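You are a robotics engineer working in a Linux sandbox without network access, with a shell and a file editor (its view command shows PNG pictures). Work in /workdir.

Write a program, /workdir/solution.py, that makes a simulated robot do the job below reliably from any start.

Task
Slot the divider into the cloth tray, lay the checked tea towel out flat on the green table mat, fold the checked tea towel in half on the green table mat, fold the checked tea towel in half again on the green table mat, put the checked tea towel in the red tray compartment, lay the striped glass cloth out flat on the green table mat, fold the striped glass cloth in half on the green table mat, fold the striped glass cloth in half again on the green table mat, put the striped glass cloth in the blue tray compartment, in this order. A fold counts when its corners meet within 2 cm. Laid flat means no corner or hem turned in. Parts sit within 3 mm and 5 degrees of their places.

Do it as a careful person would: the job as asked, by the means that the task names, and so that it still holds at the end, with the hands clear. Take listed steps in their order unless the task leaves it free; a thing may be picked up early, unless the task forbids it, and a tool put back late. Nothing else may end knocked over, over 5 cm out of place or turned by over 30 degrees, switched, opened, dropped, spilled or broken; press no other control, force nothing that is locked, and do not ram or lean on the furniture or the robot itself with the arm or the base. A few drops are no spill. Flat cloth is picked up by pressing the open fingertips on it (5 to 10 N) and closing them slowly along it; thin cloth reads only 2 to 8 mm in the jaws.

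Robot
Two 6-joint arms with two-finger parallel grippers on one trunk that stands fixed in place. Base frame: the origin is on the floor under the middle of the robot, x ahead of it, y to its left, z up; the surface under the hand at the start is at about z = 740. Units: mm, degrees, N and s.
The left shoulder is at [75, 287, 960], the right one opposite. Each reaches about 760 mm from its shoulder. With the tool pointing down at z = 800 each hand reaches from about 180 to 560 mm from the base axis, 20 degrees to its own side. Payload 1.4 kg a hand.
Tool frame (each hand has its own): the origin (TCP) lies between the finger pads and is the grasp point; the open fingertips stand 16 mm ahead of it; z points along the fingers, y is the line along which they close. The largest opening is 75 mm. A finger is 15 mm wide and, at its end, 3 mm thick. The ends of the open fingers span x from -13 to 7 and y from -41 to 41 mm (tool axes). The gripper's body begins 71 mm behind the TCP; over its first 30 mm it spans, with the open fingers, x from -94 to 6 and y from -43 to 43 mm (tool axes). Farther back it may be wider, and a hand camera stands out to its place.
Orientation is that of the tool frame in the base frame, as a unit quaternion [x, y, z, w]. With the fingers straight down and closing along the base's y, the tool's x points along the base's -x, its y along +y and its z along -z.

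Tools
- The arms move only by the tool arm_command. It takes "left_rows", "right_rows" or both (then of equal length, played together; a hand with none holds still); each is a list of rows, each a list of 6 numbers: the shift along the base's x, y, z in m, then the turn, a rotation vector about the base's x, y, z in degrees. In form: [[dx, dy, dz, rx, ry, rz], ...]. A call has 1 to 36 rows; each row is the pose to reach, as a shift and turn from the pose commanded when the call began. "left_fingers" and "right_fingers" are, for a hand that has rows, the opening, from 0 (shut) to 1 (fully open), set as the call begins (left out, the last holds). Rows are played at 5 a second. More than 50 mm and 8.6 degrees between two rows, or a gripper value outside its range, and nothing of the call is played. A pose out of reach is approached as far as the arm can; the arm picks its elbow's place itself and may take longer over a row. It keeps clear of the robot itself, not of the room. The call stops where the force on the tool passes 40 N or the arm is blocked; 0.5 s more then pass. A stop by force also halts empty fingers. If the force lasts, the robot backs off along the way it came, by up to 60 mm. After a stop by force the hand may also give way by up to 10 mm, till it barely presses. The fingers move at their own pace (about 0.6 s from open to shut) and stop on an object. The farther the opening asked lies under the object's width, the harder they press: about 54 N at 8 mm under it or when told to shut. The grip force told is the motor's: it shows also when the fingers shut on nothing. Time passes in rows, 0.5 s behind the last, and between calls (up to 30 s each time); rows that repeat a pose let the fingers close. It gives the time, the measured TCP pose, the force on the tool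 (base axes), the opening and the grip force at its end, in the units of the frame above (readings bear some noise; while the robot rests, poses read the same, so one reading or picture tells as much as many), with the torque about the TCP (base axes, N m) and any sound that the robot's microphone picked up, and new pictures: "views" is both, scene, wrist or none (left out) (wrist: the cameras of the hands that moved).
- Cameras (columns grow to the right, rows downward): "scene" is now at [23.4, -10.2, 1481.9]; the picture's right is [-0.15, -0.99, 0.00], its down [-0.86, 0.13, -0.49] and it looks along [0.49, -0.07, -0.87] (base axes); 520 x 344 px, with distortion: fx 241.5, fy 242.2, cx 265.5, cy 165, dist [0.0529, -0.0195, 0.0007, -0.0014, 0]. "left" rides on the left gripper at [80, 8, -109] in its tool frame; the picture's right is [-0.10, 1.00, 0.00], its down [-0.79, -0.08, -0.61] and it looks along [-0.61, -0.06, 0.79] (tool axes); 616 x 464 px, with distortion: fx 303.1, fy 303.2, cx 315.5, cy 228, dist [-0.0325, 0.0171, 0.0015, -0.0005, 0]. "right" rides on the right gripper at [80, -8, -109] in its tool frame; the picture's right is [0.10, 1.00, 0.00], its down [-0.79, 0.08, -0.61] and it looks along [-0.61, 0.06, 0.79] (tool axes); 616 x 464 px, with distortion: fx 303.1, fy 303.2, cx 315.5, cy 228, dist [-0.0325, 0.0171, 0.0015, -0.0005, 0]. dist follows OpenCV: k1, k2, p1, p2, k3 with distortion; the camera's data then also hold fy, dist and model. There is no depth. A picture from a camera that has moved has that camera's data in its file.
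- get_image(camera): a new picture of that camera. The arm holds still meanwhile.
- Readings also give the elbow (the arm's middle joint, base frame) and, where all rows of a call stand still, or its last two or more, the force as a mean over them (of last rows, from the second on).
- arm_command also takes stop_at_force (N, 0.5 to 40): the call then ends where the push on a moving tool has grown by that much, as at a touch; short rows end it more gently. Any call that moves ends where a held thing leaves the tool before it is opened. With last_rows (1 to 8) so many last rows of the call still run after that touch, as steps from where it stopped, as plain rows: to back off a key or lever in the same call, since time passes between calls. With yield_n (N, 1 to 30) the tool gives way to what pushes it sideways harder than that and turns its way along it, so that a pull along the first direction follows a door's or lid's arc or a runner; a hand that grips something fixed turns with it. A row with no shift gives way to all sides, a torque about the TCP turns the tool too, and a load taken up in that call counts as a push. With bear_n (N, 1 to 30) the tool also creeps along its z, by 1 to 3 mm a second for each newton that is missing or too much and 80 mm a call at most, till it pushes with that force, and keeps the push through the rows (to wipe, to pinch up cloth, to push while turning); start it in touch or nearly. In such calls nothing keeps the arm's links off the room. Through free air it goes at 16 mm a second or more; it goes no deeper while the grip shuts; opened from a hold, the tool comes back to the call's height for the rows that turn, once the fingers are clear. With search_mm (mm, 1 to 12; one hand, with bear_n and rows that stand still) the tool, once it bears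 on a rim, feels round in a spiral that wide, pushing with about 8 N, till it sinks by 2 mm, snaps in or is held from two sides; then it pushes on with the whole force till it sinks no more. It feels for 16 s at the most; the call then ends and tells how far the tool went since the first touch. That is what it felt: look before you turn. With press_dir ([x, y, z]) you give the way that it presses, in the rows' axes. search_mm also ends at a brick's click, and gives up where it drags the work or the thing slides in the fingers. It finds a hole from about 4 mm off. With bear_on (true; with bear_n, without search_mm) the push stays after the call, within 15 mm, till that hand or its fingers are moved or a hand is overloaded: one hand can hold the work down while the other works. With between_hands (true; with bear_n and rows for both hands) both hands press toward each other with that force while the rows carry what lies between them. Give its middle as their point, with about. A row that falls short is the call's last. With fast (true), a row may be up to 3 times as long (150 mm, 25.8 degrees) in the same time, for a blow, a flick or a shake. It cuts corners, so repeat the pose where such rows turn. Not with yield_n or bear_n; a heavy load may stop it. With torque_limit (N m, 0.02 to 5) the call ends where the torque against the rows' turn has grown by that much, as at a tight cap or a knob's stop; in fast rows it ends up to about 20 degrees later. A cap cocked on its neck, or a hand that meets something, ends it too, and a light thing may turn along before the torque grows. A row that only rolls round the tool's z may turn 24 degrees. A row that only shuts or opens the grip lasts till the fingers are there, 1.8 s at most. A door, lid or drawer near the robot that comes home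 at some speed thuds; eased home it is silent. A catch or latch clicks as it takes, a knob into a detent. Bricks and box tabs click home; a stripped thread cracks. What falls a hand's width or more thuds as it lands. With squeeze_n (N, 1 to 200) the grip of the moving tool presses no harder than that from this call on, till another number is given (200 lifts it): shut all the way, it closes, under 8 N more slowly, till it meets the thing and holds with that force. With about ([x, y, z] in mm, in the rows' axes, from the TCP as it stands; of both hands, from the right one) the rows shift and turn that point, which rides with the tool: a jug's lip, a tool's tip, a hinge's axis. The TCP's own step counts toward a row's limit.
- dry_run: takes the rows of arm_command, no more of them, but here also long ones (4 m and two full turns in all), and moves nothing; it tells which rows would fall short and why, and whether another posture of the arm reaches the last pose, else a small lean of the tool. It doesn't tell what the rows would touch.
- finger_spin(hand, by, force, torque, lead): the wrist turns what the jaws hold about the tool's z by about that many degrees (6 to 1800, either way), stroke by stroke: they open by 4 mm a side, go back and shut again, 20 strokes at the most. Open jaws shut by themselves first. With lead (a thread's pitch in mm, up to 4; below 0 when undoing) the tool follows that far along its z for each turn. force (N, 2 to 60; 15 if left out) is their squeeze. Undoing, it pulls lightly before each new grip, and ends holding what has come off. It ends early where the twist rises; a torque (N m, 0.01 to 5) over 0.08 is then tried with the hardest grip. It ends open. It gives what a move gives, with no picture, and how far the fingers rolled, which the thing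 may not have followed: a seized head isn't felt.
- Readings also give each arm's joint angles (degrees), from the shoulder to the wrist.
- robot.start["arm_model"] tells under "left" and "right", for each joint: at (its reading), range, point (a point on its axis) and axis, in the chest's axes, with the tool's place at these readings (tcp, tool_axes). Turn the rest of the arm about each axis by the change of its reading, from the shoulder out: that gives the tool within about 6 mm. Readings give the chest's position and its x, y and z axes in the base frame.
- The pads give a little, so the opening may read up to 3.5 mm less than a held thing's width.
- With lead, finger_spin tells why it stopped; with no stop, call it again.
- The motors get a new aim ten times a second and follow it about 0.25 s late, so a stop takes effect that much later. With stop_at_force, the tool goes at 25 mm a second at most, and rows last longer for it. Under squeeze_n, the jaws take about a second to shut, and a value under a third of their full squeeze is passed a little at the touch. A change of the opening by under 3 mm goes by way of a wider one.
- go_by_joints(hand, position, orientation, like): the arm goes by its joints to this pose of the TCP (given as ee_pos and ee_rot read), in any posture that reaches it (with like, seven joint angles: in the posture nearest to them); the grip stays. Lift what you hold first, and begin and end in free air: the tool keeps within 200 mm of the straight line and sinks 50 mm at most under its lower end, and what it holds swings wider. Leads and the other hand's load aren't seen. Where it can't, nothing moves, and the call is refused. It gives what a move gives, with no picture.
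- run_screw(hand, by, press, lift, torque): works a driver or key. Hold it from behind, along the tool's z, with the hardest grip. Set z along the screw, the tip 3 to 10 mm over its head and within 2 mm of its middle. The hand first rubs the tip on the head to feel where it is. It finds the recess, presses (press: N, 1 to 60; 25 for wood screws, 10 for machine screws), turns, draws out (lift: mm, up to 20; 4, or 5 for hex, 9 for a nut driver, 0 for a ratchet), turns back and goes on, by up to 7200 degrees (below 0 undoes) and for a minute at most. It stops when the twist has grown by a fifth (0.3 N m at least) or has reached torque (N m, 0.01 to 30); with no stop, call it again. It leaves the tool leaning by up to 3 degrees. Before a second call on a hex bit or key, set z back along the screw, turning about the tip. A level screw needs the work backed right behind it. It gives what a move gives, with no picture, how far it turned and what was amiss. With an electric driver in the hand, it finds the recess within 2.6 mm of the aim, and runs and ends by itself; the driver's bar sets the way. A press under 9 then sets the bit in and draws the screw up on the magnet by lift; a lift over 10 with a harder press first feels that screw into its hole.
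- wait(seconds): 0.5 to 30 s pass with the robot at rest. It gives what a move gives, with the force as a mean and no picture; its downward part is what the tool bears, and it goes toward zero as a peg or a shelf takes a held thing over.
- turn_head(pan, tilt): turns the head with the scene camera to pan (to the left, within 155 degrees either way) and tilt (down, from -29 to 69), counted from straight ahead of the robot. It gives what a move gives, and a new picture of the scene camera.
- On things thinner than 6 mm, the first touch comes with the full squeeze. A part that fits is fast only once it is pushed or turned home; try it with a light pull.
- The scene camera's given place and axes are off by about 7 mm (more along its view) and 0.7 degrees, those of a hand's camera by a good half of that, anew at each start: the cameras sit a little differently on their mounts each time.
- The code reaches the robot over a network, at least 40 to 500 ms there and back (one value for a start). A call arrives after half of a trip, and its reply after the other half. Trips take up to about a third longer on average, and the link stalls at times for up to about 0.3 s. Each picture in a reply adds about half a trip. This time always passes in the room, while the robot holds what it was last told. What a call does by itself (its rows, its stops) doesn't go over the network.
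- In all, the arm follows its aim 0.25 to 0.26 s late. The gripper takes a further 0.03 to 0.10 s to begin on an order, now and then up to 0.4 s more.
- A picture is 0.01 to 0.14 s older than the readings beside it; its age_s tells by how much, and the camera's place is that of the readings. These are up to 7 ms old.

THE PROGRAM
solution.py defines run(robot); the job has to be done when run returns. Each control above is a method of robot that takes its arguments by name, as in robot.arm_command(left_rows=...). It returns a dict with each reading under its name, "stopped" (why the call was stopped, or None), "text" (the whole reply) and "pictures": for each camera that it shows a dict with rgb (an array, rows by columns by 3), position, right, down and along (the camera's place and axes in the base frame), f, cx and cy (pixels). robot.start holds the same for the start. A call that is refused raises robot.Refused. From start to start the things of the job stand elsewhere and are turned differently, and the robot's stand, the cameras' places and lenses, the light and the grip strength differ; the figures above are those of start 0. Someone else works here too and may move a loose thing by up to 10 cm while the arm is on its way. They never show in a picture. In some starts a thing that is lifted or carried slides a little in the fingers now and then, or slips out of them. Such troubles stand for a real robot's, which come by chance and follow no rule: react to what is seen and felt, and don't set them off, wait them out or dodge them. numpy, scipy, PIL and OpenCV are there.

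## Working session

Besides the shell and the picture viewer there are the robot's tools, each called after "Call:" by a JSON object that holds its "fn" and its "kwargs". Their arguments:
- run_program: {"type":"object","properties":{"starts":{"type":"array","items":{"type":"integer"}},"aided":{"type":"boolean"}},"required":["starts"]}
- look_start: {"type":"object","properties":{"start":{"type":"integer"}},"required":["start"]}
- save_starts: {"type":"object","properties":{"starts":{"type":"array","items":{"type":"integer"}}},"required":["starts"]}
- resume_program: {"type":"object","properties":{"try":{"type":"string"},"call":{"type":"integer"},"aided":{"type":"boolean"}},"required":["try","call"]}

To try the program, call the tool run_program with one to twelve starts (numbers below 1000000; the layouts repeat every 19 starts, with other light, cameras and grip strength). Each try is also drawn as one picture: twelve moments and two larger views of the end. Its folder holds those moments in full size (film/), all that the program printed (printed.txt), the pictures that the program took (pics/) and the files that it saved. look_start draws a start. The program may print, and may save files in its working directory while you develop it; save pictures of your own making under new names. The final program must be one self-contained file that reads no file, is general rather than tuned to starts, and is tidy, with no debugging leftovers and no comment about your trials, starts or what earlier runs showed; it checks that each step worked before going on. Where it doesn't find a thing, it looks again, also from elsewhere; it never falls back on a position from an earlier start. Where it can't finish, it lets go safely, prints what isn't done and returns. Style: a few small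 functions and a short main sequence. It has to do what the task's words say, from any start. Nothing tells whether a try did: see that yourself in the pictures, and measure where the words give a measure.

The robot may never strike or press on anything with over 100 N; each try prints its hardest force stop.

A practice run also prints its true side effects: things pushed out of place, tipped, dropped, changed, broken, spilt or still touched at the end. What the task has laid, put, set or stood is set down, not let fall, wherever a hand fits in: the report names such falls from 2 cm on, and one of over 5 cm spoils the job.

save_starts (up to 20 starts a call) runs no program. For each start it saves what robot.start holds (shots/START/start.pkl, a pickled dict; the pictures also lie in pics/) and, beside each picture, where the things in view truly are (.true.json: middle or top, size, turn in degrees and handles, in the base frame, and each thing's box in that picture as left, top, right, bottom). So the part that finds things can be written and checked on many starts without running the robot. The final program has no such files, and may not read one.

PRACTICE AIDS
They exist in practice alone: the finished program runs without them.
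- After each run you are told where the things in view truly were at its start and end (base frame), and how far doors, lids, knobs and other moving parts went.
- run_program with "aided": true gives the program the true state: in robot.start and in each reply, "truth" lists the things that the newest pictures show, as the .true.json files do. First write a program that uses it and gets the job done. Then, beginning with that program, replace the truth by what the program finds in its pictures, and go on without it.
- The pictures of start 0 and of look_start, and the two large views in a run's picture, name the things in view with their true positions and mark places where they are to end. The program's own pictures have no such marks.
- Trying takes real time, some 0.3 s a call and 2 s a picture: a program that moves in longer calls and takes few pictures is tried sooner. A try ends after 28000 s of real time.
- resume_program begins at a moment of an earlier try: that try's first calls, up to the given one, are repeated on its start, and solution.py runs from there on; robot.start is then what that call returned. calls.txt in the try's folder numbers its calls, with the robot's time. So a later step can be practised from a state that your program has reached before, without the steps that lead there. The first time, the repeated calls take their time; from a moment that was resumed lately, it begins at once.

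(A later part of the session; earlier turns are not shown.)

View /workdir/v.png

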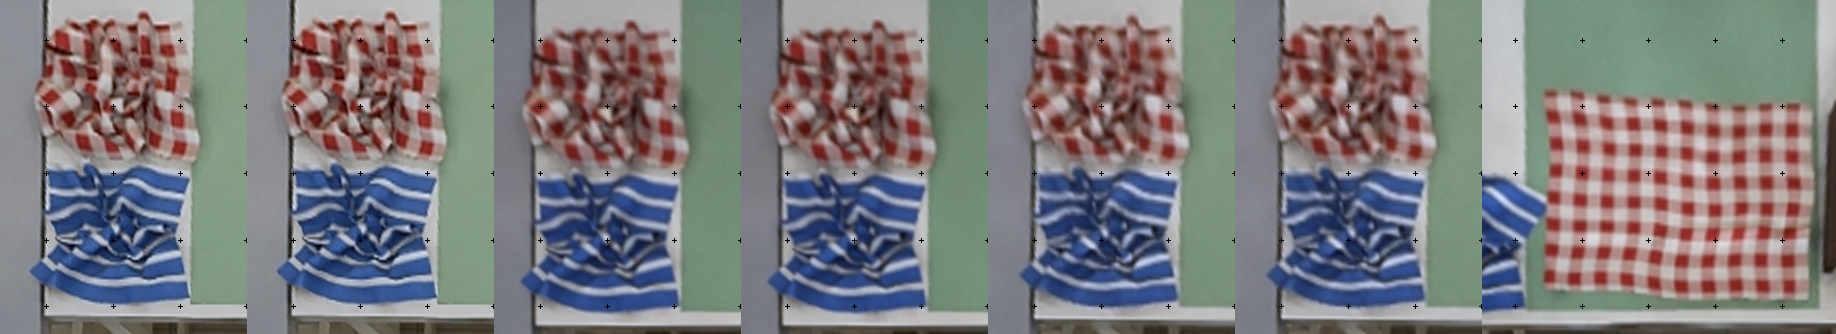

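```bash
cd /workdir; ls; ls dev; wc -l dev/*.py; cat dev/p1_core.py
```

```text
all_scene.png
dev
pics
runs
shots
solution.py
start0
tab.py
v.png
__pycache__
build.py
cal1.py
cal2.py
cal3.py
cal4.py
cal5.py
cal6.py
cal7.py
clr.py
dbg.py
e1.py
e2.py
e3.py
e4.py
e5.py
e6.py
e7.py
exp.py
full.py
kin.py
last.sh
lib0.py
lock
mont.py
off.py
p1_core.py
p2_divider.py
p3_cloth.py
p4_fold.py
rows.py
    13 dev/build.py
    42 dev/cal1.py
    72 dev/cal2.py
    28 dev/cal3.py
    12 dev/cal4.py
    32 dev/cal5.py
     7 dev/cal6.py
    11 dev/cal7.py
    12 dev/clr.py
    70 dev/dbg.py
    12 dev/e1.py
    11 dev/e2.py
    20 dev/e3.py
    13 dev/e4.py
     5 dev/e5.py
    11 dev/e6.py
    32 dev/e7.py
    38 dev/exp.py
   902 dev/full.py
    40 dev/kin.py
   132 dev/lib0.py
    10 dev/mont.py
    17 dev/off.py
   524 dev/p1_core.py
   215 dev/p2_divider.py
    40 dev/p3_cloth.py
   115 dev/p4_fold.py
    23 dev/rows.py
  2459 total
import re

import cv2
import numpy as np
from scipy import ndimage as ndi
from scipy.optimize import least_squares
from scipy.spatial.transform import Rotation

# Lengths are mm and angles degrees. The frame is the base frame as the head camera sees the mat in it.
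TABLE_Z, MAT_Z = 740.0, 741.0
MAT_SIZE = (560.0, 440.0)
TIP = np.array([7.0, 0.0, 16.0])                    # between the fingertips' points, in tool axes
TIP_EDGES = np.array([[7.2, -39, 16], [7.2, 39, 16]])  # what a hand camera sees as the open fingers' points
JOINT_STIFFNESS = np.array([80.0, 80, 80, 10, 10, 10])  # N m per radian
WHITE = 190.0                                       # the table's grey level in a balanced picture
UP = np.array([0.0, 0.0, 1.0])


class Trouble(Exception):
    """A step that could not be done."""


# ---------------------------------------------------------------- geometry

def turn(vector):
    """Rotation matrix of a rotation vector in degrees."""
    return cv2.Rodrigues(np.radians(np.asarray(vector, float)))[0]


def turn_vector(matrix):
    return Rotation.from_matrix(matrix).as_rotvec(degrees=True)


def unit(vector):
    return np.asarray(vector, float) / (np.linalg.norm(vector) + 1e-9)


def heading(vector):
    return float(np.degrees(np.arctan2(vector[1], vector[0])))


def towards(angle):
    return np.array([np.cos(np.radians(angle)), np.sin(np.radians(angle))])


def left_of(vector):
    return np.array([-vector[1], vector[0]])


def wrap(angle, period=360.0):
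    return (angle + period / 2) % period - period / 2


def at(xy, z):
    return np.array([xy[0], xy[1], z], float)


def facing(yaw, lean=0.0):
    """Fingers down and closing across `yaw`, their tips swung towards `yaw` by `lean`."""
    return turn([0, 0, yaw]) @ turn([0, -lean, 0]) @ np.diag([-1.0, 1.0, -1.0])


def between(a, b, share):
    return a[0] + (b[0] - a[0]) * share, turn(turn_vector(b[1] @ a[1].T) * share) @ a[1]


def steps_between(a, b, shift, angle):
    return 1 + int(max(np.linalg.norm(b[0] - a[0]) / shift, np.linalg.norm(turn_vector(b[1] @ a[1].T)) / angle))


def rectangle(centre, yaw, size):
    """Corners, anticlockwise from the far right one."""
    along, across = towards(yaw) * size[0] / 2, towards(yaw + 90) * size[1] / 2
    return np.array([centre[:2] + a * along + b * across for a, b in ((1, -1), (1, 1), (-1, 1), (-1, -1))])


# ---------------------------------------------------------------- pictures

class View:
    """A picture with its camera; `white` is the colour that this camera gives the table."""

    def __init__(self, picture, white=WHITE):
        self.rgb = np.clip(np.asarray(picture["rgb"]) * (WHITE / white), 0, 255).astype(np.uint8)
        self.place = np.array(picture["position"], float)
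        self.axes = Rotation.from_matrix(np.array([picture[k] for k in ("right", "down", "along")]).T).as_matrix()
        self.lens = np.array([[picture["f"], 0, picture["cx"]],
                              [0, picture.get("fy", picture["f"]), picture["cy"]], [0, 0, 1.0]])
        self.dist = np.array(picture.get("dist", np.zeros(5)), float)

    def rays(self, pixels):
        pixels = np.asarray(pixels, float).reshape(-1, 1, 2)
        flat = (cv2.undistortPoints(pixels, self.lens, self.dist) if len(pixels) else pixels).reshape(-1, 2)
        return np.c_[flat, np.ones(len(flat))]

    def ground(self, pixels, z):
        """Where the pixels' rays meet the level z."""
        rays = self.rays(pixels) @ self.axes.T
        return (self.place + rays * ((z - self.place[2]) / np.minimum(rays[:, 2:], -1e-3)))[:, :2]

    def pixels(self, points):
        local = (np.asarray(points, float).reshape(-1, 3) - self.place) @ self.axes
        x, y = np.clip(local[:, :2] / np.maximum(local[:, 2:], 1.0), -1.6, 1.6).T
        k1, k2, p1, p2, k3 = self.dist
        r2 = x * x + y * y
        radial = 1 + r2 * (k1 + r2 * (k2 + r2 * k3))
        bent = np.c_[x * radial + 2 * p1 * x * y + p2 * (r2 + 2 * x * x), y * radial + p1 * (r2 + 2 * y * y) + 2 * p2 * x * y]
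        return bent * np.diag(self.lens)[:2] + self.lens[:2, 2]


class Plan:
    """A picture redrawn as a map of the table."""

    def __init__(self, view, z=MAT_Z + 2, step=2.0, box=(230, 890, -300, 520)):
        self.origin, self.step = np.array([box[0], box[2]], float), step
        self.places = np.stack(np.meshgrid(np.arange(*box[:2], step), np.arange(*box[2:], step), indexing="ij"), -1)
        pixels = view.pixels(np.c_[self.places.reshape(-1, 2), np.full(self.places[..., 0].size, z)])
        self.pixels = pixels.reshape(self.places.shape).astype(np.float32)
        self.seen = ((self.pixels > 1) & (self.pixels < np.array(view.rgb.shape[1::-1]) - 2)).all(2)
        self.rgb = self.redraw(view.rgb)

    def redraw(self, image):
        return cv2.remap(image, self.pixels, None, cv2.INTER_CUBIC)

    def inside(self, corners, margin=0.0):
        """The cells within an anticlockwise polygon."""
        return np.all([(self.places - a) @ left_of(unit(b - a)) > margin for a, b in zip(corners, np.roll(corners, -1, 0))], 0)

    def border(self, mask):
        contours, _ = cv2.findContours(mask.astype(np.uint8), cv2.RETR_EXTERNAL, cv2.CHAIN_APPROX_NONE)
        return self.origin + self.step * max(contours, key=cv2.contourArea)[:, 0, ::-1]


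def remounted(place, axes, shift):
    """A camera pose moved by six numbers in its own axes."""
    return place + axes @ shift[:3], axes @ turn(shift[3:6])


def blobs(mask, least):
    labels, count = ndi.label(mask)
    return np.isin(labels, 1 + np.flatnonzero(np.bincount(labels.ravel(), minlength=count + 1)[1:] >= least))


def is_green(rgb):
    r, g, b = cv2.GaussianBlur(rgb.astype(np.float32), (0, 0), 0.7).transpose(2, 0, 1)
    return (g - (r + b) / 2 > 0.11 * ((r + g + b) / 3 + 15)) & (g > 1.04 * r) & (g > 1.04 * b)


def dyed(rgb, colour, depth=1.35):
    r, g, b = cv2.GaussianBlur(rgb.astype(np.float32), (0, 0), 0.7).transpose(2, 0, 1) + 8
    return (r > depth * g) & (g < 1.35 * b) if colour == "red" else (b > 1.25 * r) & (b > 1.1 * g)


def outline(rgb, mask, reach=4.0):
    """The mask's border to a fraction of a pixel, its outward normals, and the colours inside and outside."""
    gy, gx = np.gradient(cv2.GaussianBlur(mask.astype(np.float32), (0, 0), 2.0))
    v, u = np.nonzero(mask & ~ndi.binary_erosion(mask, border_value=1))
    normals = -np.c_[gx[v, u], gy[v, u]]
    normals /= np.linalg.norm(normals, axis=1, keepdims=True) + 1e-9
    steps = np.arange(-reach + 0.5, reach + 0.6, 0.5)
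    line = np.c_[u, v][:, None] + normals[:, None] * steps[:, None]
    colours = np.stack([ndi.map_coordinates(rgb[..., c].astype(np.float32), [line[..., 1], line[..., 0]], order=1)
                        for c in range(3)], -1)
    inner, outer = colours[:, :3].mean(1), colours[:, -3:].mean(1)
    change = inner - outer
    share = ((colours - outer[:, None]) * change[:, None]).sum(2) / ((change ** 2).sum(1, keepdims=True) + 1e-6)
    points = np.c_[u, v] + normals * (steps[0] - 0.25 + 0.5 * np.clip(share, 0, 1).sum(1))[:, None]
    keep = (line.min((1, 2)) > 1) & (line.max(1) < np.array(mask.shape[::-1]) - 2).all(1)
    return points[keep], normals[keep], inner[keep], outer[keep]


def straight_run(points, tolerance):
    """Which of the points lie on their best line."""
    pairs = np.random.default_rng(0).integers(len(points), size=(120, 2))
    steps = points[pairs[:, 1]] - points[pairs[:, 0]]
    lengths = np.linalg.norm(steps, axis=1, keepdims=True)
    normals = steps[:, ::-1] * [-1, 1] / (lengths + 1e-12)
    near = (np.abs(((points - points[pairs[:, :1]]) * normals[:, None]).sum(2)) < tolerance) & (lengths > 0)
    return near[near.sum(1).argmax()]


def side_lines(view, points, normals, z, yaw, least=40):
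    """Sorts border pixels to the sides of a level rectangle; gives (side, ray) for two points of each side."""
    if len(points) < least:
        return []
    ground = view.ground(points, z)
    outward = (view.ground(points + normals[:, ::-1] * [1, -1], z) - ground)[:, ::-1] * [1, -1]
    outward *= np.sign((outward * (view.ground(points + normals, z) - ground)).sum(1, keepdims=True))
    sides = np.round((np.degrees(np.arctan2(outward[:, 1], outward[:, 0])) - yaw) / 90).astype(int) % 4
    found = []
    for side in range(4):
        flat = view.rays(points)[sides == side, :2]
        if len(flat) >= least and len(flat := flat[straight_run(flat, 0.8 / view.lens[0, 0])]) >= least:
            _, spread, axes = np.linalg.svd(flat - flat.mean(0), full_matrices=False)
            found += [(side, np.r_[flat.mean(0) + end * axes[0] * spread[0] / len(flat) ** 0.5, 1]) for end in (-1, 1)]
    return found


def line_errors(place, axes, lines, corners, z):
    """How far, in about pixels, the sighted sides lie from those of a level rectangle."""
    if not lines:
        return np.zeros(0)
    sides, rays = np.array([side for side, _ in lines]), np.array([ray for _, ray in lines])
    corners = np.c_[corners, np.full(4, z)] - place
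    planes = np.cross(corners[sides], corners[(sides + 1) % 4]) @ axes
    return 300 * (planes * rays).sum(1) / np.hypot(planes[:, 0], planes[:, 1])


def mat_border(view):
    """Where the mat meets the bare table: pixels, outward normals and the table's colours."""
    points, normals, inner, outer = outline(view.rgb, blobs(ndi.binary_opening(is_green(view.rgb), iterations=2), 600))
    table = (outer.min(1) > 0.9 * inner[:, 1]) & (np.ptp(outer, axis=1) < 0.33 * outer.max(1))
    return points[table], normals[table], outer[table]


def mat_lines(view, yaw):
    return side_lines(view, *mat_border(view)[:2], MAT_Z, yaw)


def table_colour(pictures):
    """The colour that a camera gives the table: roughly that of its bright pixels, then that beside the mat."""
    colours = np.vstack([np.asarray(picture["rgb"], float)[::4, ::4].reshape(-1, 3) for picture in pictures])
    low, high = np.percentile(colours.min(1), [85, 97])
    rough = np.median(colours[(colours.min(1) >= low) & (colours.min(1) <= high)], axis=0)
    beside = np.vstack([mat_border(View(picture, rough))[2] for picture in pictures])
    return rough / WHITE * np.percentile(beside, 60, axis=0) if len(beside) > 50 else rough


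def finger_points(rgb, guesses):
    """The points of the two dark fingers near the guessed pixels."""
    found = []
    for u, v in guesses.astype(int):
        patch = cv2.resize(rgb[v - 35:v + 35, u - 35:u + 35, 1].astype(np.float32), None, fx=4, fy=4,
                           interpolation=cv2.INTER_CUBIC)
        labels, _ = ndi.label(patch < (np.percentile(patch, 4) + np.median(patch)) / 2)
        if not labels[-1].any():
            return None
        rows, columns = np.nonzero(labels == np.bincount(labels[-1][labels[-1] > 0]).argmax())
        point = rows < rows.min() + 12
        found.append([u - 35.4 + columns[point].mean() / 4, v - 37.4 + rows[point].mean() / 4])
    return np.array(found)


# ---------------------------------------------------------------- arms

class Arm:
    """Kinematics of one arm, and the gap between its readings and where it truly is."""

    JOINTS = [0, 1, 3, 4, 5, 6]
    # Joint offsets, sag of joints 2 to 4, shift of the foot, shift and turn of the camera: expected value and spread.
    USUAL = np.array([0, 0, 0, 0, 0, 0, 0.04, 0.08, 0.25, 0, 0, 0, 0, 0, 0, 0, 0, 0])
    SPREAD = np.array([1, 1, 1, 3, 2.5, 3.5, 0.02, 0.04, 0.15, 14, 12, 4, 4, 4, 8, 0.4, 0.4, 0.4])

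    def __init__(self, side, start):
        model, chest = start["arm_model"][side], np.array(start["chest position"])
        self.side, self.sign = side, 1 if side == "left" else -1
        self.zero, self.limits = np.array(model["at"])[self.JOINTS], np.array(model["range"])[self.JOINTS]
        self.axes = np.array([unit(model["axis"][j]) for j in self.JOINTS])
        self.points, self.tcp = np.array(model["point"])[self.JOINTS] + chest, model["tcp"] + chest
        self.tool = Rotation.from_matrix(np.array(model["tool_axes"]).T).as_matrix()
        self.errors = self.USUAL.copy()
        self.read(start)
        self.told = self.reading       # the commanded pose, in the readings' terms
        self.aim = self.pose           # the true pose that it stands for
        self.push, self.adrift = 0.0, False
        camera = View(start["pictures"][side])
        self.mount = self.reading[1].T @ (camera.place - self.reading[0]), self.reading[1].T @ camera.axes

    def read(self, reply):
        self.reading = (np.array(reply[self.side + "_ee_pos"], float),
                        Rotation.from_quat(reply[self.side + "_ee_rot"]).as_matrix())
        self.joints = np.array(reply[self.side + "_joint angles"], float)[self.JOINTS]
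        self.force, self.width = np.array(reply[self.side + "_contact_force"]), reply[self.side + "_width"]

    def chain(self, joints):
        """Tool place and axes, and each joint's point and axis."""
        axes, shift, points, pins = np.eye(3), np.zeros(3), [], []
        for point, axis, angle in zip(self.points, self.axes, joints - self.zero):
            points.append(axes @ point + shift)
            pins.append(axes @ axis)
            step = turn(axis * angle)
            shift, axes = shift + axes @ (point - step @ point), axes @ step
        return axes @ self.tcp + shift, axes @ self.tool, np.array(points), np.array(pins)

    def bearing(self, place):
        return heading(place[:2] - self.points[0, :2])

    def solve(self, place, axes):
        """Joint angles for a pose, and whether they reach it with room to spare."""
        joints = np.array([self.bearing(place) * self.axes[0, 2], 30, 80, 50, 90, 0])
        joints[5] = wrap(heading(axes[:, 1]) - 90 - self.bearing(place)) * np.sign(self.chain(joints)[3][5, 2])
        for _ in range(25):
            here, tool, points, pins = self.chain(joints)
            miss = np.r_[place - here, 200 * cv2.Rodrigues(axes @ tool.T)[0].ravel()]
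            if np.linalg.norm(miss) < 0.2:
                return joints, joints[2] > 22
            slopes = np.vstack([np.cross(pins, here - points).T, 200 * pins.T])
            step = np.degrees(np.linalg.solve(slopes.T @ slopes + 25 * np.eye(6), slopes.T @ miss))
            joints = np.clip(joints + step * min(1, 25 / np.abs(step).max()), self.limits[:, 0] + 3, self.limits[:, 1] - 3)
        return joints, False

    def gap(self, joints, errors=None):
        """The turn and shift that take read places to true ones in this posture."""
        errors = self.errors if errors is None else errors
        place, axes, points, pins = self.chain(joints)
        weights = [(1.5, (points[1] + points[2]) / 2), (1.0, (points[2] + points[3]) / 2),
                   (0.5, points[4]), (0.4, points[5]), (0.6, points[5] + 40 * axes[:, 2])]
        bent = joints + errors[:6]
        for j in (1, 2, 3):
            moment = sum(mass * (centre - points[j]) for mass, centre in weights[j - 1:])
            bent[j] += errors[5 + j] * 0.00981 * (pins[j, 1] * moment[0] - pins[j, 0] * moment[1])
        true_place, true_axes, _, _ = self.chain(bent)
        rotation = true_axes @ axes.T
        return rotation, true_place + errors[9:12] - rotation @ place

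    @property
    def pose(self):
        """Where the tool truly is."""
        rotation, shift = self.gap(self.joints)
        return rotation @ self.reading[0] + shift, rotation @ self.reading[1]

    def command(self, place, axes, push=0.0):
        """The pose to tell for a true pose; `push` (N) preloads the soft joints straight down."""
        told = place, axes
        for _ in range(2):
            joints, reached = self.solve(*told)
            rotation, shift = self.gap(joints)
            told = rotation.T @ (place - shift), rotation.T @ axes
        if push:
            here, tool, points, pins = self.chain(joints)
            torques = np.cross(pins, here - points) @ (-push * UP) / 1000
            there, sprung, _, _ = self.chain(joints + np.degrees(torques / JOINT_STIFFNESS))
            told = told[0] + there - here, sprung @ tool.T @ told[1]
        return told

    def reaches(self, place, axes):
        return self.solve(*self.command(place, axes))[1]

    def leaned(self, place, axes):
        """The axes, with the fingers swung away from the shoulder as far as the place needs."""
        pivot = np.r_[towards(self.bearing(place) - 90), 0]
        return next((tried for lean in range(0, 72, 4) if self.reaches(place, tried := turn(lean * pivot) @ axes)), axes)

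    def camera(self, view, joints, errors=None):
        rotation, shift = self.gap(joints, errors)
        errors = self.errors if errors is None else errors
        return remounted(rotation @ view.place + shift, rotation @ view.axes, errors[12:])

    def calibrate(self, sightings, mat):
        """Fits the errors to (view, joints, mat lines) sightings and to the fingers in them; gives the misfit."""
        view = sightings[0][0]
        local = (TIP_EDGES - self.mount[0]) @ self.mount[1]
        steady = np.percentile([s[0].rgb for s in sightings], 75, axis=0)
        seen = finger_points(steady, view.pixels(view.place + local @ view.axes.T))
        if seen is None:
            return np.inf

        def misfit(scaled):
            errors = self.USUAL + scaled * self.SPREAD
            tips = (local - errors[12:15]) @ turn(errors[15:])
            return np.concatenate([line_errors(*self.camera(v, q, errors), lines, mat, MAT_Z) for v, q, lines in sightings]
                                  + [600 * (tips / tips[:, 2:] - view.rays(seen))[:, :2].ravel(), scaled])

        fit = least_squares(misfit, least_squares(misfit, np.zeros(18), max_nfev=8).x, loss="soft_l1", f_scale=2, max_nfev=12)
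        self.errors = self.USUAL + fit.x * self.SPREAD
        return np.median(np.abs(fit.fun[:-22]))


class Rig:
    """The robot with its calibration: takes and gives true poses."""

    def __init__(self, robot):
        self.robot = robot
        self.left, self.right = self.arms = Arm("left", robot.start), Arm("right", robot.start)
        self.head_shift, self.whites = np.zeros(6), {}
        self.mat = None

    def take(self, reply):
        for arm in self.arms:
            arm.read(reply)
        return reply

    def look(self, arm=None):
        """A new picture from a hand, or from the head."""
        name = arm.side if arm else "scene"
        view = View(self.robot.get_image(camera=name)["pictures"][name], self.whites[name])
        view.place, view.axes = arm.camera(view, arm.joints) if arm else remounted(view.place, view.axes, self.head_shift)
        DBG.view(self, name, view)  #DBG
        return view

    def rows(self, paths, speed):
        """Commanded poses, five a second, along straight legs that all the given hands finish together."""
        rows, ends = {arm: [arm.told] for arm in paths}, {}
        legs = {arm: [(*arm.aim, arm.push)] + [(*pose, 0.0)[:3] for pose in path] for arm, path in paths.items()}
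        for k in range(1, max(map(len, legs.values()))):
            spans = {arm: (leg[k - 1], leg[k]) for arm, leg in legs.items() if k < len(leg)}
            pieces = max(steps_between(a, b, 90, 32) for a, b in spans.values())
            for share in np.arange(1, pieces + 1) / pieces:
                goals = {arm: rows[arm][-1] for arm in paths}
                for arm, (a, b) in spans.items():
                    place, axes = between(a, b, share)
                    ends[arm] = place, arm.leaned(place, axes), a[2] + (b[2] - a[2]) * share
                    goals[arm] = arm.command(*ends[arm])
                count = max(steps_between(rows[arm][-1], goals[arm], min(speed / 5, 48), 8) for arm in paths)
                for arm in paths:
                    rows[arm] += [between(rows[arm][-1], goals[arm], s / count) for s in range(1, count + 1)]
        return rows, ends

    def move(self, paths, speed=200.0, hold=0, fingers=None, **options):
        """Plays {arm: [(place, axes[, push]), ...]} together. Gives None, or why the robot stopped."""
        rows, ends = self.rows(paths, speed)
        rows = {arm: poses[1:] + poses[-1:] * hold for arm, poses in rows.items()}
        for first in range(0, max(map(len, rows.values())), 36):
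            call = {arm.side + "_fingers": float(np.clip(mm / 75, 0, 1)) for arm, mm in (fingers or {}).items()}
            for arm, poses in rows.items():
                call[arm.side + "_rows"] = [np.r_[(p - arm.told[0]) / 1000, turn_vector(a @ arm.told[1].T)].tolist()
                                            for p, a in poses[first:first + 36]]
            reply = self.take(self.robot.arm_command(**call, **options))
            short = max(map(float, re.findall(r"short by ([\d.]+) mm", reply["text"])), default=0.0)
            stop = reply["stopped"] or ("out of reach" if short > 8 else None)
            for arm, poses in rows.items():
                arm.told = poses[first:first + 36][-1]
                if stop:
                    arm.told, arm.aim, arm.push = arm.reading, arm.pose, 0.0
                elif arm in ends:
                    arm.aim, arm.push = ends[arm][:2], ends[arm][2]
                arm.adrift |= bool(stop) or "short by" in reply["text"]
            DBG.moved(self, paths, reply)  #DBG
            if stop:
                return stop
        return None

    def grip(self, fingers, squeeze=200, rows=1):
        """Sets {arm: opening} with the hands standing still."""
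        return self.move({arm: [] for arm in fingers}, hold=rows, fingers=fingers, squeeze_n=squeeze)

    def jump(self, arm, place, axes):
        """Goes through free air by the joints, which also renews the commanded pose."""
        axes = arm.leaned(place, axes)
        told = arm.command(place, axes)
        try:
            reply = self.take(self.robot.go_by_joints(hand=arm.side, position=told[0].tolist(),
                                                      orientation=Rotation.from_matrix(told[1]).as_quat().tolist()))
        except self.robot.Refused:
            return self.move({arm: [(place, axes)]})
        arm.told, arm.aim = (arm.reading, arm.pose) if reply["stopped"] else (told, (place, axes))
        arm.push, arm.adrift = 0.0, bool(reply["stopped"])
        DBG.moved(self, [arm], reply)  #DBG
        return reply["stopped"]

    def park(self, arms=None, wide=False):
        """Takes the hands up and aside, out of the head's view of the mat (wide: of the whole table)."""
        paths = {}
        for arm in arms or self.arms:
            bearing = arm.sign * (55 if wide else 12)
            place = at(arm.points[0, :2] + 270 * towards(bearing), 960)
            rise = arm.aim[0] + UP * max(0.0, 850 - arm.aim[0][2])
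            paths[arm] = [(rise, arm.aim[1]), (place, facing(bearing))]
        self.move(paths, speed=240, hold=1)
        for arm in paths:
            if arm.adrift:
                self.jump(arm, *paths[arm][-1])


def find_mat(rig):
    """Finds the mat, and corrects the head camera's pose by it."""
    for pan, tilt in ((0, 58), (-8, 54), (8, 62)):
        picture = rig.take(rig.robot.turn_head(pan=pan, tilt=tilt))["pictures"]["scene"]
        rig.whites["scene"] = table_colour([picture])
        view = View(picture, rig.whites["scene"])
        rows, columns = np.nonzero(blobs(ndi.binary_opening(is_green(view.rgb), iterations=2), 3000))
        if len(rows) == 0:
            continue
        centre, _, angle = cv2.minAreaRect(view.ground(np.c_[columns, rows], MAT_Z).astype(np.float32))
        lines = mat_lines(view, wrap(angle, 90))
        if len(lines) < 8:
            continue

        def misfit(x):
            seen = line_errors(*remounted(view.place, view.axes, x[3:]), lines, rectangle(x, x[2], MAT_SIZE), MAT_Z)
            return np.r_[seen / 0.3, x[3:] / [7, 7, 14, 0.7, 0.7, 0.7]]

        fit = least_squares(misfit, np.r_[centre, wrap(angle, 90), np.zeros(6)])
        DBG.say("mat", fit.x, fit.fun[:8])  #DBG
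        if np.abs(fit.fun).max() < 6:
            rig.mat_centre, rig.mat_yaw, rig.head_shift = fit.x[:2], fit.x[2], fit.x[3:]
            rig.mat = rectangle(rig.mat_centre, rig.mat_yaw, MAT_SIZE)
            return
    raise Trouble("the green mat is not to be seen")


def calibrate(rig, arm):
    """Looks at the mat's edges from several poses to learn where the hand truly is."""
    poses = [(-320, 90, 930, -15, 0), (-290, -10, 900, -60, 0), (-250, 170, 860, -45, 0), (-240, -60, 840, 10, 0),
             (-130, 130, 870, -95, 0), (-40, 160, 850, -20, 22), (-70, 20, 880, -55, 30), (-250, 120, 1040, -30, 20)]
    pictures, postures = [], []
    for attempt in range(2):
        for ahead, aside, z, yaw, lean in poses:
            place = rig.mat_centre + ahead * towards(rig.mat_yaw) + arm.sign * aside * towards(rig.mat_yaw + 90)
            rig.jump(arm, at(place, z + 25 * attempt), facing(rig.mat_yaw + arm.sign * yaw, lean))
            rig.take(rig.robot.wait(seconds=0.5))
            pictures.append(rig.robot.get_image(camera=arm.side)["pictures"][arm.side])
            postures.append(arm.joints)
        rig.whites[arm.side] = table_colour(pictures)
        views = [View(picture, rig.whites[arm.side]) for picture in pictures]
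        sightings = [(view, joints, mat_lines(view, rig.mat_yaw)) for view, joints in zip(views, postures)]
        misfit = arm.calibrate(sightings, rig.mat)
        arm.aim = arm.pose
        DBG.say("cal", arm.side, misfit, arm.errors, [len(s[2]) // 2 for s in sightings])  #DBG
        if misfit < 2.5 and sum(len(s[2]) for s in sightings) >= 24:
            return
    raise Trouble(f"the {arm.side} hand cannot tell its place from the mat")


def search(rig, finder, name, arm):
    """What the finder makes of the head's picture, or else of the hand's from several places."""
    for place in (None, None, (250, 250, 1030), (330, 100, 1030), (250, 400, 1030)):
        if place:
            rig.move({arm: [(np.array(place) * [1.0, arm.sign, 1.0], facing(0, -8))]}, hold=2)
        found = finder(rig.look(arm if place else None))
        if found is not None:
            return found
        if not place:
            rig.park(wide=True)
    raise Trouble(f"the {name} is not to be seen")
```

```bash
cd /workdir; cat dev/p2_divider.py; cat dev/p3_cloth.py
```

```text
# ---------------------------------------------------------------- tray and divider

FLOOR_Z, RIM_Z = 746.0, 780.0
TRAY_INSIDE = (378.0, 238.0)
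FLOOR_SIZE, FLOOR_AT = (173.0, 234.0), {"red": 100.5, "blue": -100.5}
DIVIDER = np.array([236.0, 14.0, 52.0])
BOX = np.array([[x, y, z] for x in (-0.5, 0.5) for y in (-0.5, 0.5) for z in (-0.5, 0.5)])


def beyond(view, rays, corners):
    """By about how many pixels the rays pass outside the convex body with these corners."""
    local = (corners - view.place) @ view.axes
    planes = np.cross(local[:, None], local).reshape(-1, 3)
    planes = planes[((planes @ local.T).max(1) < 1e-3) & planes.any(1)]
    return 300 * (rays @ planes.T / np.hypot(planes[:, 0], planes[:, 1])).max(1)


def fit_pose(misfit, pose, spread):
    """The pose near the given one that fits best, and its points' median misfit."""
    def errors(x, scale):
        misses = misfit(*remounted(*pose, x * spread))
        return np.r_[np.sign(misses) * scale * np.sqrt(np.log1p((misses / scale) ** 2) * 40 / len(misses)), x]

    x = np.zeros(6)
    for scale in (12, 4, 1.5):
        x = least_squares(errors, x, args=(scale,), max_nfev=15).x
    pose = remounted(*pose, x * spread)
    return pose, np.median(np.abs(misfit(*pose)))


def thinned(points, count=250):
    return points[::len(points) // count + 1]


def fit_tray(view, guess, colours=("red", "blue"), divider=None):
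    """The tray's pose (middle of its floor) from where its coloured floors meet wood, or None."""
    rays = {}
    for colour in colours:
        points, _, _, outer = outline(view.rgb, blobs(ndi.binary_opening(dyed(view.rgb, colour, 2.1), iterations=2), 300))
        keep = np.linalg.norm(view.ground(points, FLOOR_Z) - (guess[0] + guess[1][:, 0] * FLOOR_AT[colour])[:2], axis=1) < 175
        if divider:
            keep &= beyond(view, view.rays(points), divider[0] + BOX * DIVIDER @ divider[1].T) > 9
        rays[colour] = view.rays(thinned(points[keep & (outer[:, 1] > 1.15 * outer[:, 2])]))
    if sum(map(len, rays.values())) < 60:
        return None

    def misfit(place, axes):
        rim = place + (BOX[::2] * [*TRAY_INSIDE, 0] + UP * (RIM_Z - FLOOR_Z)) @ axes.T
        floors = {c: place + (BOX[::2] * [*FLOOR_SIZE, 0] + [FLOOR_AT[c], 0, 0]) @ axes.T for c in rays}
        return np.concatenate([np.maximum(beyond(view, rays[c], floors[c]), beyond(view, rays[c], rim)) for c in rays])

    pose, miss = fit_pose(misfit, guess, np.array([10, 10, 1.5, 0.3, 0.3, 3]))
    DBG.say("tray", pose[0], turn_vector(pose[1]), miss)  #DBG
    return pose if miss < 1.5 else None


def spot_tray(view, yaw, colours=("red", "blue")):
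    plan, middles = Plan(view, FLOOR_Z, box=(250, 890, -640, -100)), []
    for colour in colours:
        plain = ndi.distance_transform_edt(dyed(plan.rgb, colour, 1.9) & plan.seen) * plan.step > 35
        if not plain.any():
            return None
        middles.append(plan.places[plain].mean(0))
    yaw = heading(middles[0] - middles[1]) if len(middles) == 2 else yaw
    middle = np.mean([m - FLOOR_AT[c] * towards(yaw) for c, m in zip(colours, middles)], 0)
    return fit_tray(view, (at(middle, FLOOR_Z), turn([0, 0, yaw])), colours)


def is_dark_wood(rgb):
    r, g, b = cv2.GaussianBlur(rgb.astype(np.float32), (0, 0), 0.8).transpose(2, 0, 1) + 2
    return (g < 85) & (r > 1.02 * g) & (r < 2 * g) & (r > 1.22 * b) & (g > b)


def off_tray(view, rays, tray):
    shell = tray[0] + (BOX * [TRAY_INSIDE[0] + 12, TRAY_INSIDE[1] + 12, RIM_Z - TABLE_Z] + 14 * UP) @ tray[1].T
    return beyond(view, rays, shell) > 1.5


def fit_divider(view, guess, spread, tray=None):
    """The divider's pose (its middle) from its dark outline, leaving out what may be the tray's wall; or None."""
    points, _, inner, outer = outline(view.rgb, blobs(ndi.binary_opening(is_dark_wood(view.rgb)), 60), 3.0)
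    if len(points) < 40:
        return None
    rays = view.rays(points)
    near = np.abs(beyond(view, rays, guess[0] + BOX * DIVIDER @ guess[1].T)) < 4 + 4500 / np.linalg.norm(guess[0] - view.place)
    rays = thinned(rays[near & (outer.max(1) > 1.25 * inner.max(1)) & (tray is None or off_tray(view, rays, tray))])
    if len(rays) < 40:
        return None
    pose, miss = fit_pose(lambda place, axes: beyond(view, rays, place + BOX * DIVIDER @ axes.T), guess, np.array(spread))
    DBG.say("divider", pose[0], heading(pose[1][:, 0]), pose[1][2, :2] * 57.3, miss, len(rays))  #DBG
    DBG.box(view, rays, pose[0] + BOX * DIVIDER @ pose[1].T)  #DBG
    return pose if miss < 1 + 300 / np.linalg.norm(pose[0] - view.place) else None


def spot_divider(view, tray):
    """The divider where it stands outside the tray."""
    z = TABLE_Z + DIVIDER[2] / 2
    plan = Plan(view, z, 3.0, (280, 880, -600, 200))
    free = off_tray(view, view.rays(plan.pixels), tray).reshape(plan.seen.shape)
    dark = plan.redraw(is_dark_wood(view.rgb).astype(np.float32)) * free
    cells, best = np.stack(np.mgrid[-52:53, -52:53], -1) * plan.step, (0.35, None, None)
    for yaw in range(-90, 90, 2):
        along, across = np.abs(cells @ towards(yaw)), np.abs(cells @ towards(yaw + 90))
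        bar, ring = (along < 130) & (across < 13), (along < 150) & (across < 30)
        score = cv2.filter2D(dark, -1, bar / bar.sum() - 0.5 * (ring & ~bar) / (ring & ~bar).sum())
        if score.max() > best[0]:
            best = score.max(), plan.places.reshape(-1, 2)[score.argmax()], yaw
    DBG.say("bar", best)  #DBG
    return None if best[1] is None else fit_divider(view, (at(best[1], z), turn([0, 0, best[2]])), [8, 8, 0, 0, 0, 3], tray)


# How the hand holds the divider: from above, near the end that its camera sees.
HOLD = np.array([-62.0, 0.0, 19.0]), facing(0, 20)


def joined(pose, relative):
    return pose[0] + pose[1] @ relative[0], pose[1] @ relative[1]


def inverse(pose):
    return -pose[1].T @ pose[0], pose[1].T


def raised(pose, height):
    return pose[0] + height * UP, pose[1]


def take_divider(rig, tray, divider):
    """Grips the divider; gives its pose, or None."""
    arm = rig.right
    for back, height in ((35, 60), (18, 36)):
        rig.move({arm: [joined(divider, (HOLD[0] + [-back, 0, height], HOLD[1]))]}, hold=2, fingers={arm: 34}, squeeze_n=200)
        divider = fit_divider(rig.look(arm), divider, [8, 8, 0, 0, 0, 3], tray)
        if divider is None:
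            return None
    if rig.move({arm: [raised(joined(divider, HOLD), 28), joined(divider, HOLD)]}, speed=60, hold=1):
        return None
    rig.grip({arm: 0}, rows=3)
    return divider if 9 < arm.width < 17 else None


def slot_pose(tray, along=0.0, across=0.0, lift=0.0, tilt=0.0, swing=0.0):
    """A pose of the divider, counted from its seat at the lower corner of the end by the mat."""
    seat, corner = tray[1] @ turn([0, 0, -90]), DIVIDER * [0.5, 0, 0.5]
    axes = seat @ turn([0, 0, swing]) @ turn([0, -tilt, 0])
    return tray[0] + seat @ [along - corner[0], across, lift] + axes @ corner, axes


def slot_state(tray, pose):
    """The five numbers of slot_pose for a pose of the divider."""
    place, axes = joined(inverse(slot_pose(tray)), pose)
    corner = DIVIDER * [0.5, 0, 0.5]
    return np.r_[place + corner - axes @ corner, np.degrees(np.arcsin(axes[2, 0])), heading(axes[:, 0])]


def wiggle(start, end, swing, rows=18):
    """Slot states from start to end, with a swing about them that dies away."""
    return [np.add(start, np.subtract(end, start) * min(1, 1.3 * k / rows)) + np.multiply(swing, np.sin(k * 1.05) * min(1, (rows - k) / 6))
            for k in range(1, rows + 1)]


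def insert_divider(rig, tray):
    """Sets one end of the held divider into its slot, draws it to the wall and lowers the other end."""
    arm, held, rim = rig.right, inverse(HOLD), RIM_Z - FLOOR_Z

    def go(states, **options):
        stop = rig.move({arm: [joined(slot_pose(tray, *state), inverse(held)) for state in states]}, **options)
        DBG.say("slot", np.array(states[-1], float), slot_state(tray, joined(arm.pose, held)))  #DBG
        return np.full(5, np.inf) if stop else slot_state(tray, joined(arm.pose, held))

    rig.move({arm: [raised(arm.aim, max(5.0, RIM_Z + 63 - arm.aim[0][2]))]}, speed=80)
    if arm.width < 9 or np.isinf(go([(14, 32, rim + 14, 6, 0)], speed=120, hold=2)[0]):
        return False
    view = rig.look(arm)
    held = joined(inverse(arm.pose), fit_divider(view, joined(arm.pose, held), [6, 1, 1, 0, 0, 0.5]) or joined(arm.pose, held))
    tray = fit_tray(view, tray, divider=joined(arm.pose, held)) or tray
    DBG.say("held", joined(HOLD, held)[0], turn_vector(joined(HOLD, held)[1]))  #DBG
    go([(9, 0, rim + 12, 6, 0)], speed=60)
    for short, width in ((9, 4), (13, 7), (24, 4)):
        if go(wiggle((short, 0, rim + 4, 6, 0), (short, 0, 20, 6, 0), (0, width, 0, 0, 0)))[2] < 27:
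            break
    else:
        return False
    rig.look(arm)  #DBG
    go(wiggle((short, 0, 20, 6, 0), (-8, 0, 20, 6, 0), (0, short / 5, 0, 0, 0), 12))
    if not go(wiggle((-7, 0, 20, 6, 0), (-7, 0, 14, 0, 0), (0, 0, 0, 0, 1.5)))[3] < 3:
        go(wiggle((-9, 0, 14, 0, 0), (-9, 0, 14, 0, 0), (0, 0, 0, 0, 3)))
    state = go([(0, 0, -7, 0, 0)], speed=30, hold=2)
    rig.look(arm)  #DBG
    return state[2] < 9 and state[2] + np.radians(state[3]) * DIVIDER[0] < 16


def divider_is_seated(rig, tray):
    arm = rig.right
    rig.move({arm: [(at(tray[0][:2] - [40, 0], 880), facing(0, 12))]}, hold=2)
    view = rig.look(arm)
    tray = fit_tray(view, tray, divider=slot_pose(tray)) or tray
    seen = fit_divider(view, slot_pose(tray), [0, 0, 5, 0, 3, 0])
    return seen is not None and abs(seen[0][2] - slot_pose(tray)[0][2]) < 7 and abs(seen[1][2, 0]) < 0.03


def slot_divider(rig):
    arm = rig.right
    for _ in range(5):
        tray = search(rig, lambda view: spot_tray(view, rig.mat_yaw), "tray", arm)
        stand = take_divider(rig, tray, search(rig, lambda view: spot_divider(view, tray), "divider", arm))
        if stand and not any(insert_divider(rig, tray) for _ in range(3) if arm.width > 9) and arm.width > 9:
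            rig.move({arm: [raised(arm.aim, 40), raised(joined(stand, HOLD), 60), raised(joined(stand, HOLD), -2)]}, speed=80, hold=2)
        rig.grip({arm: 34})
        rig.move({arm: [raised(arm.aim, 60)]})
        seated = stand and divider_is_seated(rig, tray)
        rig.park(wide=True)
        if seated:
            return
    raise Trouble("the divider would not go into its slot")
# ---------------------------------------------------------------- seeing cloth

def closed(mask, radius):
    return ndi.distance_transform_edt(ndi.distance_transform_edt(~mask) <= radius) > radius


def cloth_mask(plan, mat, colour):
    """The cloth of that colour: on the mat all that is not green, beside it what its pattern spans."""
    beside_tray = (plan.places - mat[0]) @ unit(mat[1] - mat[0]) > 3
    own = blobs(dyed(plan.rgb, colour) & beside_tray, 60 / plan.step ** 2)
    other = blobs(dyed(plan.rgb, "blue" if colour == "red" else "red") & beside_tray, 60 / plan.step ** 2)
    mask = closed(own, 24 / plan.step) | plan.inside(mat, 4) & ~is_green(plan.rgb) & plan.seen
    if other.any():
        mask &= ndi.distance_transform_edt(~own) < ndi.distance_transform_edt(~other)
    labels, count = ndi.label(ndi.binary_opening(mask, iterations=2))
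    votes = np.bincount(labels[own], minlength=count + 2)[1:]
    return ndi.binary_fill_holes(labels == 1 + votes.argmax()) if votes.max() * plan.step ** 2 > 1500 else None


def four_corners(border):
    """The widest quadrangle within a border, anticlockwise, with blurred corners sharpened."""
    hull = cv2.convexHull(border.astype(np.float32))[:, 0].astype(float)
    cross = hull[:, None, 0] * hull[:, 1] - hull[:, None, 1] * hull[:, 0]
    areas = cross[:, :, None] + cross[None] + cross.T[:, None]
    i, j = np.unravel_index(np.ptp(areas, axis=2).argmax(), cross.shape)
    corners = hull[[i, areas[i, j].argmin(), j, areas[i, j].argmax()]]
    sharp = corners.copy()
    for k, corner in enumerate(corners):
        distances, lines = np.linalg.norm(border - corner, axis=1), []
        sides = [unit(corners[(k + turn_by) % 4] - corner) for turn_by in (-1, 1)]
        for side, other in (sides, sides[::-1]):
            run = border[(distances > 10) & (distances < 45) & ((border - corner) @ (side - other) > 0)]
            if len(run) > 5:
                normal = np.linalg.svd(run - run.mean(0))[2][1]
                lines.append(np.r_[normal, normal @ run.mean(0)])
        if len(lines) == 2:
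            meeting = np.linalg.lstsq(np.array(lines)[:, :2], np.array(lines)[:, 2], rcond=None)[0]
            if np.linalg.norm(meeting - corner) < 8:
                sharp[k] = meeting
    return sharp
```

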